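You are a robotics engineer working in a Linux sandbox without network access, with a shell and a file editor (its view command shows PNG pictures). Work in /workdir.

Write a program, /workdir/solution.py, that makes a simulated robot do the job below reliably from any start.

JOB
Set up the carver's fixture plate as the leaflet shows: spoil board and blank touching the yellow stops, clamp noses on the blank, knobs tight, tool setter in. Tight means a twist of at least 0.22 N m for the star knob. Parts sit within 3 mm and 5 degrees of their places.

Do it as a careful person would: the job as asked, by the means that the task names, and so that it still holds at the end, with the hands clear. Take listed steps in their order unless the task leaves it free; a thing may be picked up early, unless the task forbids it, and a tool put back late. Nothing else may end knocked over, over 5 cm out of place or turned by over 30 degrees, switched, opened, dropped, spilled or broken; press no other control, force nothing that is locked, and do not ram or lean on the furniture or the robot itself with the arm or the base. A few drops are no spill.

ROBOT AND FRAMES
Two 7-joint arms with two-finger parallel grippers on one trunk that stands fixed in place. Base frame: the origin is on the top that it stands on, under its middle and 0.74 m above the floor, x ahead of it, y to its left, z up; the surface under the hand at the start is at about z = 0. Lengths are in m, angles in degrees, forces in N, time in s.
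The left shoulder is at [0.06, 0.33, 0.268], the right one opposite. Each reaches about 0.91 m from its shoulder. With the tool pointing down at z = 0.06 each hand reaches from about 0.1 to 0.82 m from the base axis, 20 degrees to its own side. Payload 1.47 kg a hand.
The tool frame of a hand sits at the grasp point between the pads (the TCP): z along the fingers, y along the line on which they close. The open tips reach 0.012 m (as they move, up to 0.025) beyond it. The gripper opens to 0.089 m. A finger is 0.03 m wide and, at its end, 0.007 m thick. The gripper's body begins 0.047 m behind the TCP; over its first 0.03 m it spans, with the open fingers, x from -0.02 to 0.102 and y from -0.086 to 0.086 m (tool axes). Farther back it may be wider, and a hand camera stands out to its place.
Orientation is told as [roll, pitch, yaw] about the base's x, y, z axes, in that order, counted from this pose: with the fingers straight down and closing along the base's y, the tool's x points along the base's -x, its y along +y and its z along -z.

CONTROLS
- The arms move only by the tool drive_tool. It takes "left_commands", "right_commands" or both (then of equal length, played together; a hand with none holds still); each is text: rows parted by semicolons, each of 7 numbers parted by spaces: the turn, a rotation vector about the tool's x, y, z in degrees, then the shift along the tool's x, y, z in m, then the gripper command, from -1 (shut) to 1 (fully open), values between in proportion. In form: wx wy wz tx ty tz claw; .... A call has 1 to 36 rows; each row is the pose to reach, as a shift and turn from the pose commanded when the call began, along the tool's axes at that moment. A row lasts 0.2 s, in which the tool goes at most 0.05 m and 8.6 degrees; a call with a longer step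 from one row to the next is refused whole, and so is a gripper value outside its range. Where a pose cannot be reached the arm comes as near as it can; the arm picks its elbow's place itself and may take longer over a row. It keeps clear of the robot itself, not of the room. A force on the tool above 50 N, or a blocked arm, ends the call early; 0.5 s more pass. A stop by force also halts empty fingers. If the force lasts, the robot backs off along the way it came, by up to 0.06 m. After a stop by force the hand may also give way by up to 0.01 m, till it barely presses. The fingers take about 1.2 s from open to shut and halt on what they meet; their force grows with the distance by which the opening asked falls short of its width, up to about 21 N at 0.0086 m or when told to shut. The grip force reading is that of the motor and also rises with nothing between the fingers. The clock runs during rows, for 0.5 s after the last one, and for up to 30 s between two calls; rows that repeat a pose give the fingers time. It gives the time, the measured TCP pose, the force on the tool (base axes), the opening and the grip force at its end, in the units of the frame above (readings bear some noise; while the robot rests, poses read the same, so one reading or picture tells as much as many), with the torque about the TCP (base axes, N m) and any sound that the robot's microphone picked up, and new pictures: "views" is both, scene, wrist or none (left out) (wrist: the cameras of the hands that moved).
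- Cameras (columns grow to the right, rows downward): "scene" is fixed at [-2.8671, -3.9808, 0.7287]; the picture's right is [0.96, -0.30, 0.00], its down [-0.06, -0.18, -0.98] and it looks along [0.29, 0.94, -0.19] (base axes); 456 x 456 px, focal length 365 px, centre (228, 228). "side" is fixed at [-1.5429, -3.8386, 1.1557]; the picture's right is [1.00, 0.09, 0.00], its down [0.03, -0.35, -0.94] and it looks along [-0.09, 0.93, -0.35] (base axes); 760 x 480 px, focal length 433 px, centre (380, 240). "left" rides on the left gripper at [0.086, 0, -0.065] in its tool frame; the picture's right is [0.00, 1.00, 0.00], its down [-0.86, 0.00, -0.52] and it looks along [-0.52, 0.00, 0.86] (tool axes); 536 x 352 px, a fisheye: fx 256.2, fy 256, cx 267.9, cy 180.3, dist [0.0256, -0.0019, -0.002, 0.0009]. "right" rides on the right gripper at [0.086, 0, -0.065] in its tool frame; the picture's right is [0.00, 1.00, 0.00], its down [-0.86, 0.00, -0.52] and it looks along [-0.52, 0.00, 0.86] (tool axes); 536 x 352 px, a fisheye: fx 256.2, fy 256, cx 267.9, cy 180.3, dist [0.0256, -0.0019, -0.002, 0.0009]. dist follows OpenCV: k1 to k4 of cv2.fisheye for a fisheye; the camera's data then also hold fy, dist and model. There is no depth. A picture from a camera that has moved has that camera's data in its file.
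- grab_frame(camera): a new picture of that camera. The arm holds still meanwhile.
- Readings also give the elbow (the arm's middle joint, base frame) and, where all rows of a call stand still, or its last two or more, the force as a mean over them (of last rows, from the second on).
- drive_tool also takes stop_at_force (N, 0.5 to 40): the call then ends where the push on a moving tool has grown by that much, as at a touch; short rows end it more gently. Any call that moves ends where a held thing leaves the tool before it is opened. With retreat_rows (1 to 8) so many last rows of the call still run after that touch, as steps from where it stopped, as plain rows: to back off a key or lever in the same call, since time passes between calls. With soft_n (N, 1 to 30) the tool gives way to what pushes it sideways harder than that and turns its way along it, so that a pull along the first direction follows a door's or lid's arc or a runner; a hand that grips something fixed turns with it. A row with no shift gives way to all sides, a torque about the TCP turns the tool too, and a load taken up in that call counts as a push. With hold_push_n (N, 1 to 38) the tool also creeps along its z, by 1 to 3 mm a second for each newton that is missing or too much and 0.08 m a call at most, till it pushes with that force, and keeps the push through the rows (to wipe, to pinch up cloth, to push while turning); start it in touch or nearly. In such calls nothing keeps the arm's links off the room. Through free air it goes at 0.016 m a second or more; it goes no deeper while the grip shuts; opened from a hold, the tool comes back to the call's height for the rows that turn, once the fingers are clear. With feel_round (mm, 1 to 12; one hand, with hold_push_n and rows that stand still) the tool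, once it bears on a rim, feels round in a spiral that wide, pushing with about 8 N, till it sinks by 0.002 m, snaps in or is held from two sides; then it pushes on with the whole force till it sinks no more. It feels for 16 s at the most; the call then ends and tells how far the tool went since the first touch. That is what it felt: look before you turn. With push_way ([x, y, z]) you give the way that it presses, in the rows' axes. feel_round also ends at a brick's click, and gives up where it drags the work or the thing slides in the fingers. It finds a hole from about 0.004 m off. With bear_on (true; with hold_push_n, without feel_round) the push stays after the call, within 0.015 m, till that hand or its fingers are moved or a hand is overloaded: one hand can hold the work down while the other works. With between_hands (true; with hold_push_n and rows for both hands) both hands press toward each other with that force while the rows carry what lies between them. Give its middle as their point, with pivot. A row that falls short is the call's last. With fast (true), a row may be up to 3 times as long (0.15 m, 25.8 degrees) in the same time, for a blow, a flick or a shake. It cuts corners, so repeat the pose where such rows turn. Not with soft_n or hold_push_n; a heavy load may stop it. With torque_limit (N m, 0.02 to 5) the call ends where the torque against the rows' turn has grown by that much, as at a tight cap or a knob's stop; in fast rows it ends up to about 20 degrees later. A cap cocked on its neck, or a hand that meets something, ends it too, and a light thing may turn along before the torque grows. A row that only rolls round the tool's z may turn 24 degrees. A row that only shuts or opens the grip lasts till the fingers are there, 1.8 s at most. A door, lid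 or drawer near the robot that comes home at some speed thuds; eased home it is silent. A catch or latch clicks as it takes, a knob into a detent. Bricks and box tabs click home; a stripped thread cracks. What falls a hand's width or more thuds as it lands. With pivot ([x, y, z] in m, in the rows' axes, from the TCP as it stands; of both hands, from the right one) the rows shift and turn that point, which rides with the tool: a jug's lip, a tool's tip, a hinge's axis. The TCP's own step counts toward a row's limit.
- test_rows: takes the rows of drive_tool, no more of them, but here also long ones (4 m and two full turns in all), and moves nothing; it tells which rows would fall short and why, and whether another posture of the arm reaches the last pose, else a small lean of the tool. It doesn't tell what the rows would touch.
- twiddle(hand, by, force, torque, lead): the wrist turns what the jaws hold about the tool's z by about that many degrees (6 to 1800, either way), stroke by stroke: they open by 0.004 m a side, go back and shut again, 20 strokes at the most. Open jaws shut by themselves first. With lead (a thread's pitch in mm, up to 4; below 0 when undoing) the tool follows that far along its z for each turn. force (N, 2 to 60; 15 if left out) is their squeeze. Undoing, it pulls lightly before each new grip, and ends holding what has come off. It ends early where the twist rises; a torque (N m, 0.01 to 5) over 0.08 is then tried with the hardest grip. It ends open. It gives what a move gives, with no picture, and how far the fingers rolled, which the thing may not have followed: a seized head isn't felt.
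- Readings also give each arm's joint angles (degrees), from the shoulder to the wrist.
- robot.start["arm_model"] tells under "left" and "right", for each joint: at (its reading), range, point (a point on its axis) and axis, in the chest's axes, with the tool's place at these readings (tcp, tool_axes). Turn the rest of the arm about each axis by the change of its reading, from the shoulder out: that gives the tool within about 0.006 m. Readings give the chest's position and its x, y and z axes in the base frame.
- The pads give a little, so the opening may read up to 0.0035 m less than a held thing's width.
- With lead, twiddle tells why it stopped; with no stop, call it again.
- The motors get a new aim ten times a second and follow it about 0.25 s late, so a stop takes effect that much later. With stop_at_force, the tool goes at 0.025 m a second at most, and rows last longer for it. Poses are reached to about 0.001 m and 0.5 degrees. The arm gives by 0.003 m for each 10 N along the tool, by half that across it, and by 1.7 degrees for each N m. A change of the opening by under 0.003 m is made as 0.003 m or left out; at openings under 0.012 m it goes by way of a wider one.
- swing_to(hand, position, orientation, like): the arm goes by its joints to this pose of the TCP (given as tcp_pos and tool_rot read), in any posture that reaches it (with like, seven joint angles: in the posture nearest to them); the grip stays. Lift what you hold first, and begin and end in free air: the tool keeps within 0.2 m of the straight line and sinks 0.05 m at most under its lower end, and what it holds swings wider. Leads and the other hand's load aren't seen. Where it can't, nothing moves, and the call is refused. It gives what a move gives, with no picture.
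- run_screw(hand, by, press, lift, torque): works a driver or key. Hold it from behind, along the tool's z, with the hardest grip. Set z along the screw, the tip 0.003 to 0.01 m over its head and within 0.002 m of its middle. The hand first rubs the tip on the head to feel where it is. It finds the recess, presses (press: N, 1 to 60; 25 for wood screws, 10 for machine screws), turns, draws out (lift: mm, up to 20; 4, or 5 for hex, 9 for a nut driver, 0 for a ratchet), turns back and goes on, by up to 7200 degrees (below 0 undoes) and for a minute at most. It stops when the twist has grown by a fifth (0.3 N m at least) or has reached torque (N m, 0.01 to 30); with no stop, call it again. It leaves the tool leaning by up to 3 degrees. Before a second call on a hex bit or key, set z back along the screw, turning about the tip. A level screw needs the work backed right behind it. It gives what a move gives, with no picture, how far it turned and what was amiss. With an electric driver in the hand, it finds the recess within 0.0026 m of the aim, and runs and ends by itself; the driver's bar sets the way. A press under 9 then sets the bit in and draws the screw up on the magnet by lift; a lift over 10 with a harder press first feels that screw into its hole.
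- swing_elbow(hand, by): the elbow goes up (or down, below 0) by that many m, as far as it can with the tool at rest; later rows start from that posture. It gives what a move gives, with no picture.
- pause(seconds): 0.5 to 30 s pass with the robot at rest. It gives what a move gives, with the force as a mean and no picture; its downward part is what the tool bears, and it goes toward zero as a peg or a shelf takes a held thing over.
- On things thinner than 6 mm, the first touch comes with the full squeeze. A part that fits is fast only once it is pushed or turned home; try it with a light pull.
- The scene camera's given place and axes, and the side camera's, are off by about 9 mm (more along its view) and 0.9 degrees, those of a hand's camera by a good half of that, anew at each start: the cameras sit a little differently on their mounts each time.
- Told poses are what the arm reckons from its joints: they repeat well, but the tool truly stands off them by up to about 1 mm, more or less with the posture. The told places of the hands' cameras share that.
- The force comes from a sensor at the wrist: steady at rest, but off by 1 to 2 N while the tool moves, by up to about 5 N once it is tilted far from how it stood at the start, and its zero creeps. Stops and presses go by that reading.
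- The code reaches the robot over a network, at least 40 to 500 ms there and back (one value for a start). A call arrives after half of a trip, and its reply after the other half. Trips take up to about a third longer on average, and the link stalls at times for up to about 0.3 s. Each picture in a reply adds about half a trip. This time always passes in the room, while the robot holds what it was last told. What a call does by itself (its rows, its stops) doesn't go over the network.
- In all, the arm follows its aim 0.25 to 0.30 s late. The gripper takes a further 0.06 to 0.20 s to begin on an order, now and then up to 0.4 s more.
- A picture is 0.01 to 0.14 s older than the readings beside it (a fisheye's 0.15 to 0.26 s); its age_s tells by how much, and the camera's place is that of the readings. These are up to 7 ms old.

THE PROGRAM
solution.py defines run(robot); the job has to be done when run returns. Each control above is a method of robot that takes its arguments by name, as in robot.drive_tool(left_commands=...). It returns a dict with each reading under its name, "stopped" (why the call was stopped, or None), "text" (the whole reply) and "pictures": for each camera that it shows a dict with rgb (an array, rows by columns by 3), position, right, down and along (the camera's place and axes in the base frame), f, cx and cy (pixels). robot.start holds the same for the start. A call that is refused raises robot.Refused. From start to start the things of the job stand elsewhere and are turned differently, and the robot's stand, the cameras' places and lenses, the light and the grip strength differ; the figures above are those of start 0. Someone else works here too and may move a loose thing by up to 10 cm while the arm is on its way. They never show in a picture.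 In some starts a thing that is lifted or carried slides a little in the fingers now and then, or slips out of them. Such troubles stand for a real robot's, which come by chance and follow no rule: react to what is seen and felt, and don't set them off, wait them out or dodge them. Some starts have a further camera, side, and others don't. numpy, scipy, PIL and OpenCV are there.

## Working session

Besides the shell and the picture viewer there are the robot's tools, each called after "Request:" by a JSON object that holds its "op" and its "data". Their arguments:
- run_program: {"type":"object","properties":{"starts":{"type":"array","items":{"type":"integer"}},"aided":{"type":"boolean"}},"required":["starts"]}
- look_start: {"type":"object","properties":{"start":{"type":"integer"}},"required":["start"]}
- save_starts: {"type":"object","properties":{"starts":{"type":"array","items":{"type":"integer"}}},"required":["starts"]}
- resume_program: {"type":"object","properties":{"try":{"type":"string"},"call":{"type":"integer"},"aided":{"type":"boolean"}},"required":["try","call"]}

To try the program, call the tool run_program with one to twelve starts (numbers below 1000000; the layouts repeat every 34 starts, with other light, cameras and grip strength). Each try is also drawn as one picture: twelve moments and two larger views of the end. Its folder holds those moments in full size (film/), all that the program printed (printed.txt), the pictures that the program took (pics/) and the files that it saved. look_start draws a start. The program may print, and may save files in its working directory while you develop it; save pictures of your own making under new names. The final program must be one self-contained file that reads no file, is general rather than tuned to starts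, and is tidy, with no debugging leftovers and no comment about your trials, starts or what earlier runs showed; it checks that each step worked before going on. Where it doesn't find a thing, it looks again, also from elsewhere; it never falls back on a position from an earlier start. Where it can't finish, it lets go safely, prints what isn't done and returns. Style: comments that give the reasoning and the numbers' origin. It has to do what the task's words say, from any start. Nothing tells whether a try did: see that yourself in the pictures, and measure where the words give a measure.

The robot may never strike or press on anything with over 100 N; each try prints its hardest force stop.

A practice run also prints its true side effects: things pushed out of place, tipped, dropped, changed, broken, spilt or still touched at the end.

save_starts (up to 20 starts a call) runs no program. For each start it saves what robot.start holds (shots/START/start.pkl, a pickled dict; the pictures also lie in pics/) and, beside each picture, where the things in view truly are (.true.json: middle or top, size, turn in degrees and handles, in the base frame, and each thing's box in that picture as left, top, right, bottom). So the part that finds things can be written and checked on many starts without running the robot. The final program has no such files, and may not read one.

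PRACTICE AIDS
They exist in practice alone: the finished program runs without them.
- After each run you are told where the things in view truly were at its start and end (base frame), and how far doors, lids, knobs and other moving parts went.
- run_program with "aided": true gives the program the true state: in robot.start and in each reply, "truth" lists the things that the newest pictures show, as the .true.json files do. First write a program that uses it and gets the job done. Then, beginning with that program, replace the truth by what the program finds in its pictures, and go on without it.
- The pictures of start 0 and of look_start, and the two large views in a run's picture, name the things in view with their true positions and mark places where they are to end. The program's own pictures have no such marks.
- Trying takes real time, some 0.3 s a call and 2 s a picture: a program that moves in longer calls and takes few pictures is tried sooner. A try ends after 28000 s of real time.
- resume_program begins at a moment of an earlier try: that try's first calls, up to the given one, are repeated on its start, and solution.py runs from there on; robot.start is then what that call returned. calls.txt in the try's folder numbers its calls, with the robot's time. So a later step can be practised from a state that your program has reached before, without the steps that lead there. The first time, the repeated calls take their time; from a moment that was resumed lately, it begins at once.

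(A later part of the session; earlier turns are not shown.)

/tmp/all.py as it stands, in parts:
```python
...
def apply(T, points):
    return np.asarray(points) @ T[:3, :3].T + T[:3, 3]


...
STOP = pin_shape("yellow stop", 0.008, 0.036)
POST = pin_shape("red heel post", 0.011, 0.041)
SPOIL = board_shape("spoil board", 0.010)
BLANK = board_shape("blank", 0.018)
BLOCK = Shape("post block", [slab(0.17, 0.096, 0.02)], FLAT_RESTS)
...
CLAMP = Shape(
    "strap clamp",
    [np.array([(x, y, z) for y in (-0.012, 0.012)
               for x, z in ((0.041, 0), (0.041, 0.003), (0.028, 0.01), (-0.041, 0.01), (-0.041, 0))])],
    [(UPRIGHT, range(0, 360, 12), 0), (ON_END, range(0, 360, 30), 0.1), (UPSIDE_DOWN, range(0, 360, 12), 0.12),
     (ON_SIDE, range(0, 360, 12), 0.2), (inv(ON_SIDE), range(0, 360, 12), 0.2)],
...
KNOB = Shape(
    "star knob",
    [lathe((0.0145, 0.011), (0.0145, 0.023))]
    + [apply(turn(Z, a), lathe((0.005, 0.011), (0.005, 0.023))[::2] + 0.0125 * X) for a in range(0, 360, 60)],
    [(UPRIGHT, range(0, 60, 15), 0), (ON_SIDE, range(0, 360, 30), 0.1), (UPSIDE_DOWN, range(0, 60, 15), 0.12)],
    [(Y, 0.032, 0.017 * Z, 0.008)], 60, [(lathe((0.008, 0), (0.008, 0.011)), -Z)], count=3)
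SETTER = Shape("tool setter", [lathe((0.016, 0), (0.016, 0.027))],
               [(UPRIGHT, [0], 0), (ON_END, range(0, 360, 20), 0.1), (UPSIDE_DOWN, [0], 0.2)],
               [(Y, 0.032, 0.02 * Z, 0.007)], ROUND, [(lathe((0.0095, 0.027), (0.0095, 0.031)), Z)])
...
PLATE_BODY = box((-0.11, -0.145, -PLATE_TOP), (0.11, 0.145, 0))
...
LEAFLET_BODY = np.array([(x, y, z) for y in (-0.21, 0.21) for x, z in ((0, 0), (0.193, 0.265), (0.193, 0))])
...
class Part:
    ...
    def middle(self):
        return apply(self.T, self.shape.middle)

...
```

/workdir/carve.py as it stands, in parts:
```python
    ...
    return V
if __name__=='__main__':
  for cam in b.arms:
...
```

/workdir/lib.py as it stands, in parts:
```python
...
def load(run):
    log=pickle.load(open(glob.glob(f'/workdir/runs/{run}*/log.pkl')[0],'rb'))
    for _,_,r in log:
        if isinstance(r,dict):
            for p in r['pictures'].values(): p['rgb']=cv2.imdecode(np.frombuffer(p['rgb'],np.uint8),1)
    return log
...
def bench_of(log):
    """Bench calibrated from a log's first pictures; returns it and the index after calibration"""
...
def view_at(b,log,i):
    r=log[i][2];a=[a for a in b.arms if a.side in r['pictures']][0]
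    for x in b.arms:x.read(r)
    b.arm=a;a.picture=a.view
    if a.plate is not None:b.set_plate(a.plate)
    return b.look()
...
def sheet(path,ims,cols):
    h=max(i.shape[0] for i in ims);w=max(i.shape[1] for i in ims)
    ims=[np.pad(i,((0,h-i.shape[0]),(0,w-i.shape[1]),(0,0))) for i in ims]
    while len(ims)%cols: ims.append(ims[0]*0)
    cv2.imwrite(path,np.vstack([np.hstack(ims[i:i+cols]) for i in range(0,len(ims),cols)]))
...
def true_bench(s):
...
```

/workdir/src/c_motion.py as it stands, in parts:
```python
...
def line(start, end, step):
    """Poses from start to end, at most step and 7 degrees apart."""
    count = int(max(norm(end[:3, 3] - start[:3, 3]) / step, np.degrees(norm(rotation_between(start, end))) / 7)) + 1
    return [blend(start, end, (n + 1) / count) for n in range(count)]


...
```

```bash
cd /workdir && cat > t11.py <<'EOF'
from lib import *
def top(b,path,tools=()):
    im=np.full((850,1500,3),235,np.uint8);P=lambda p:np.round(np.c_[750-p[:,1]*1000,780-p[:,0]*1000]).astype(np.int32)
    col={STOP:(0,200,230),POST:(0,0,220),SPOIL:(110,160,200),BLANK:(50,80,120),BLOCK:(60,140,220),CLAMP:(200,80,0),KNOB:(40,40,40),SETTER:(0,160,0)}
    cv2.fillConvexPoly(im,cv2.convexHull(P(apply(b.plate,PLATE_BODY))),(160,160,160));cv2.fillConvexPoly(im,cv2.convexHull(P(apply(b.room.leaflet,LEAFLET_BODY))),(255,255,255))
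    for p in sorted(b.parts,key=lambda p:p.middle[2]):
        for c in p.bodies:cv2.fillConvexPoly(im,cv2.convexHull(P(c)),col[p.shape])
    for u in b.uprights[b.uprights[:,2]<.12]:cv2.circle(im,tuple(P(u[None])[0]),int(u[3]*1000),(0,0,0),1)
    cv2.line(im,*map(tuple,P(np.array([[0,b.room.left],[.8,b.room.left]]))),(0,0,0),2)
    c=P(b.plate[None,:3,3])[0][0];return im[60:,max(c-620,0):c+620]
if __name__=='__main__':
    ims=[]
    for s in map(int,sys.argv[1:]):
        im=top(true_bench(s),'').copy();cv2.putText(im,str(s),(20,60),0,2,(0,0,0),3);ims.append(cv2.resize(im,None,fx=.5,fy=.5,interpolation=3))
    sheet('v/a.png',ims,3)
EOF
python3 t11.py 0 2 8 9 10 18 21 23 24 25 26 27
```

```text
(no output)
```

View /workdir/v/a.png

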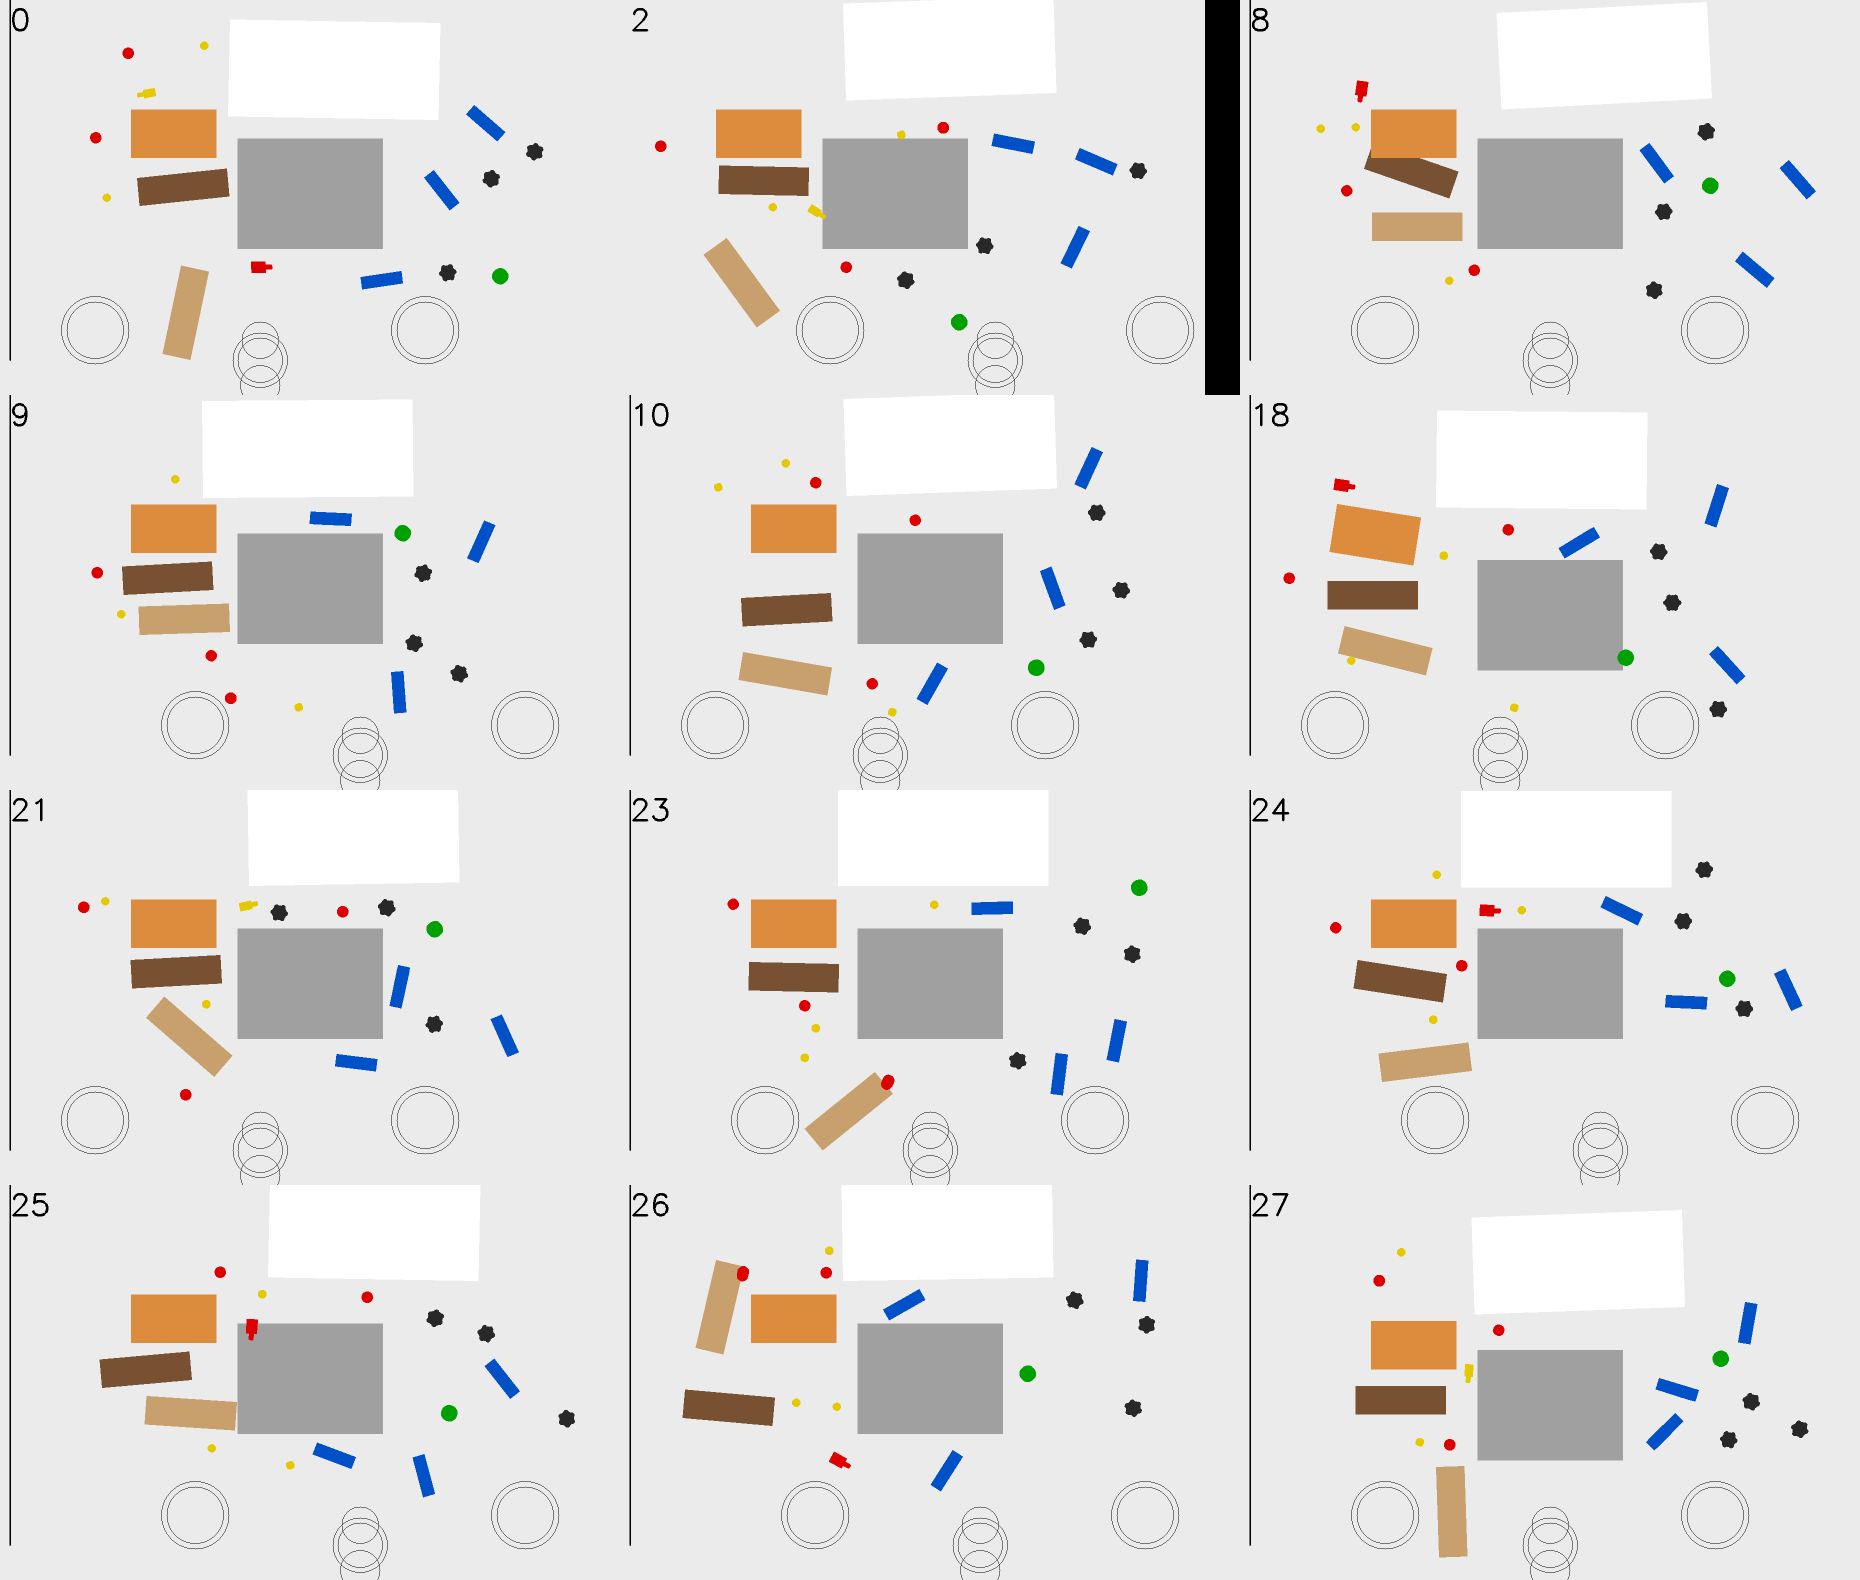

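```bash
cd /workdir && cat > t18.py <<'EOF'
from lib import *
log=load('008');b,pics=bench_of(log);b.room.leaflet
ims=[]
for i,sh in((43,STOP),(59,STOP),(139,POST),(172,POST),(226,CLAMP),(286,KNOB),(345,SETTER),(95,SPOIL)):
    v=view_at(b,log,i);im=v.rgb[...,::-1].copy();im[~v.clear]=im[~v.clear]//2+np.uint8([60,0,0])
    ims.append(cv2.resize(im[::-1,::-1][30:260,153:383],None,fx=2,fy=2,interpolation=2))
sheet('v/a.png',ims,4)
EOF
python3 t18.py
```

```text
(no output)
```

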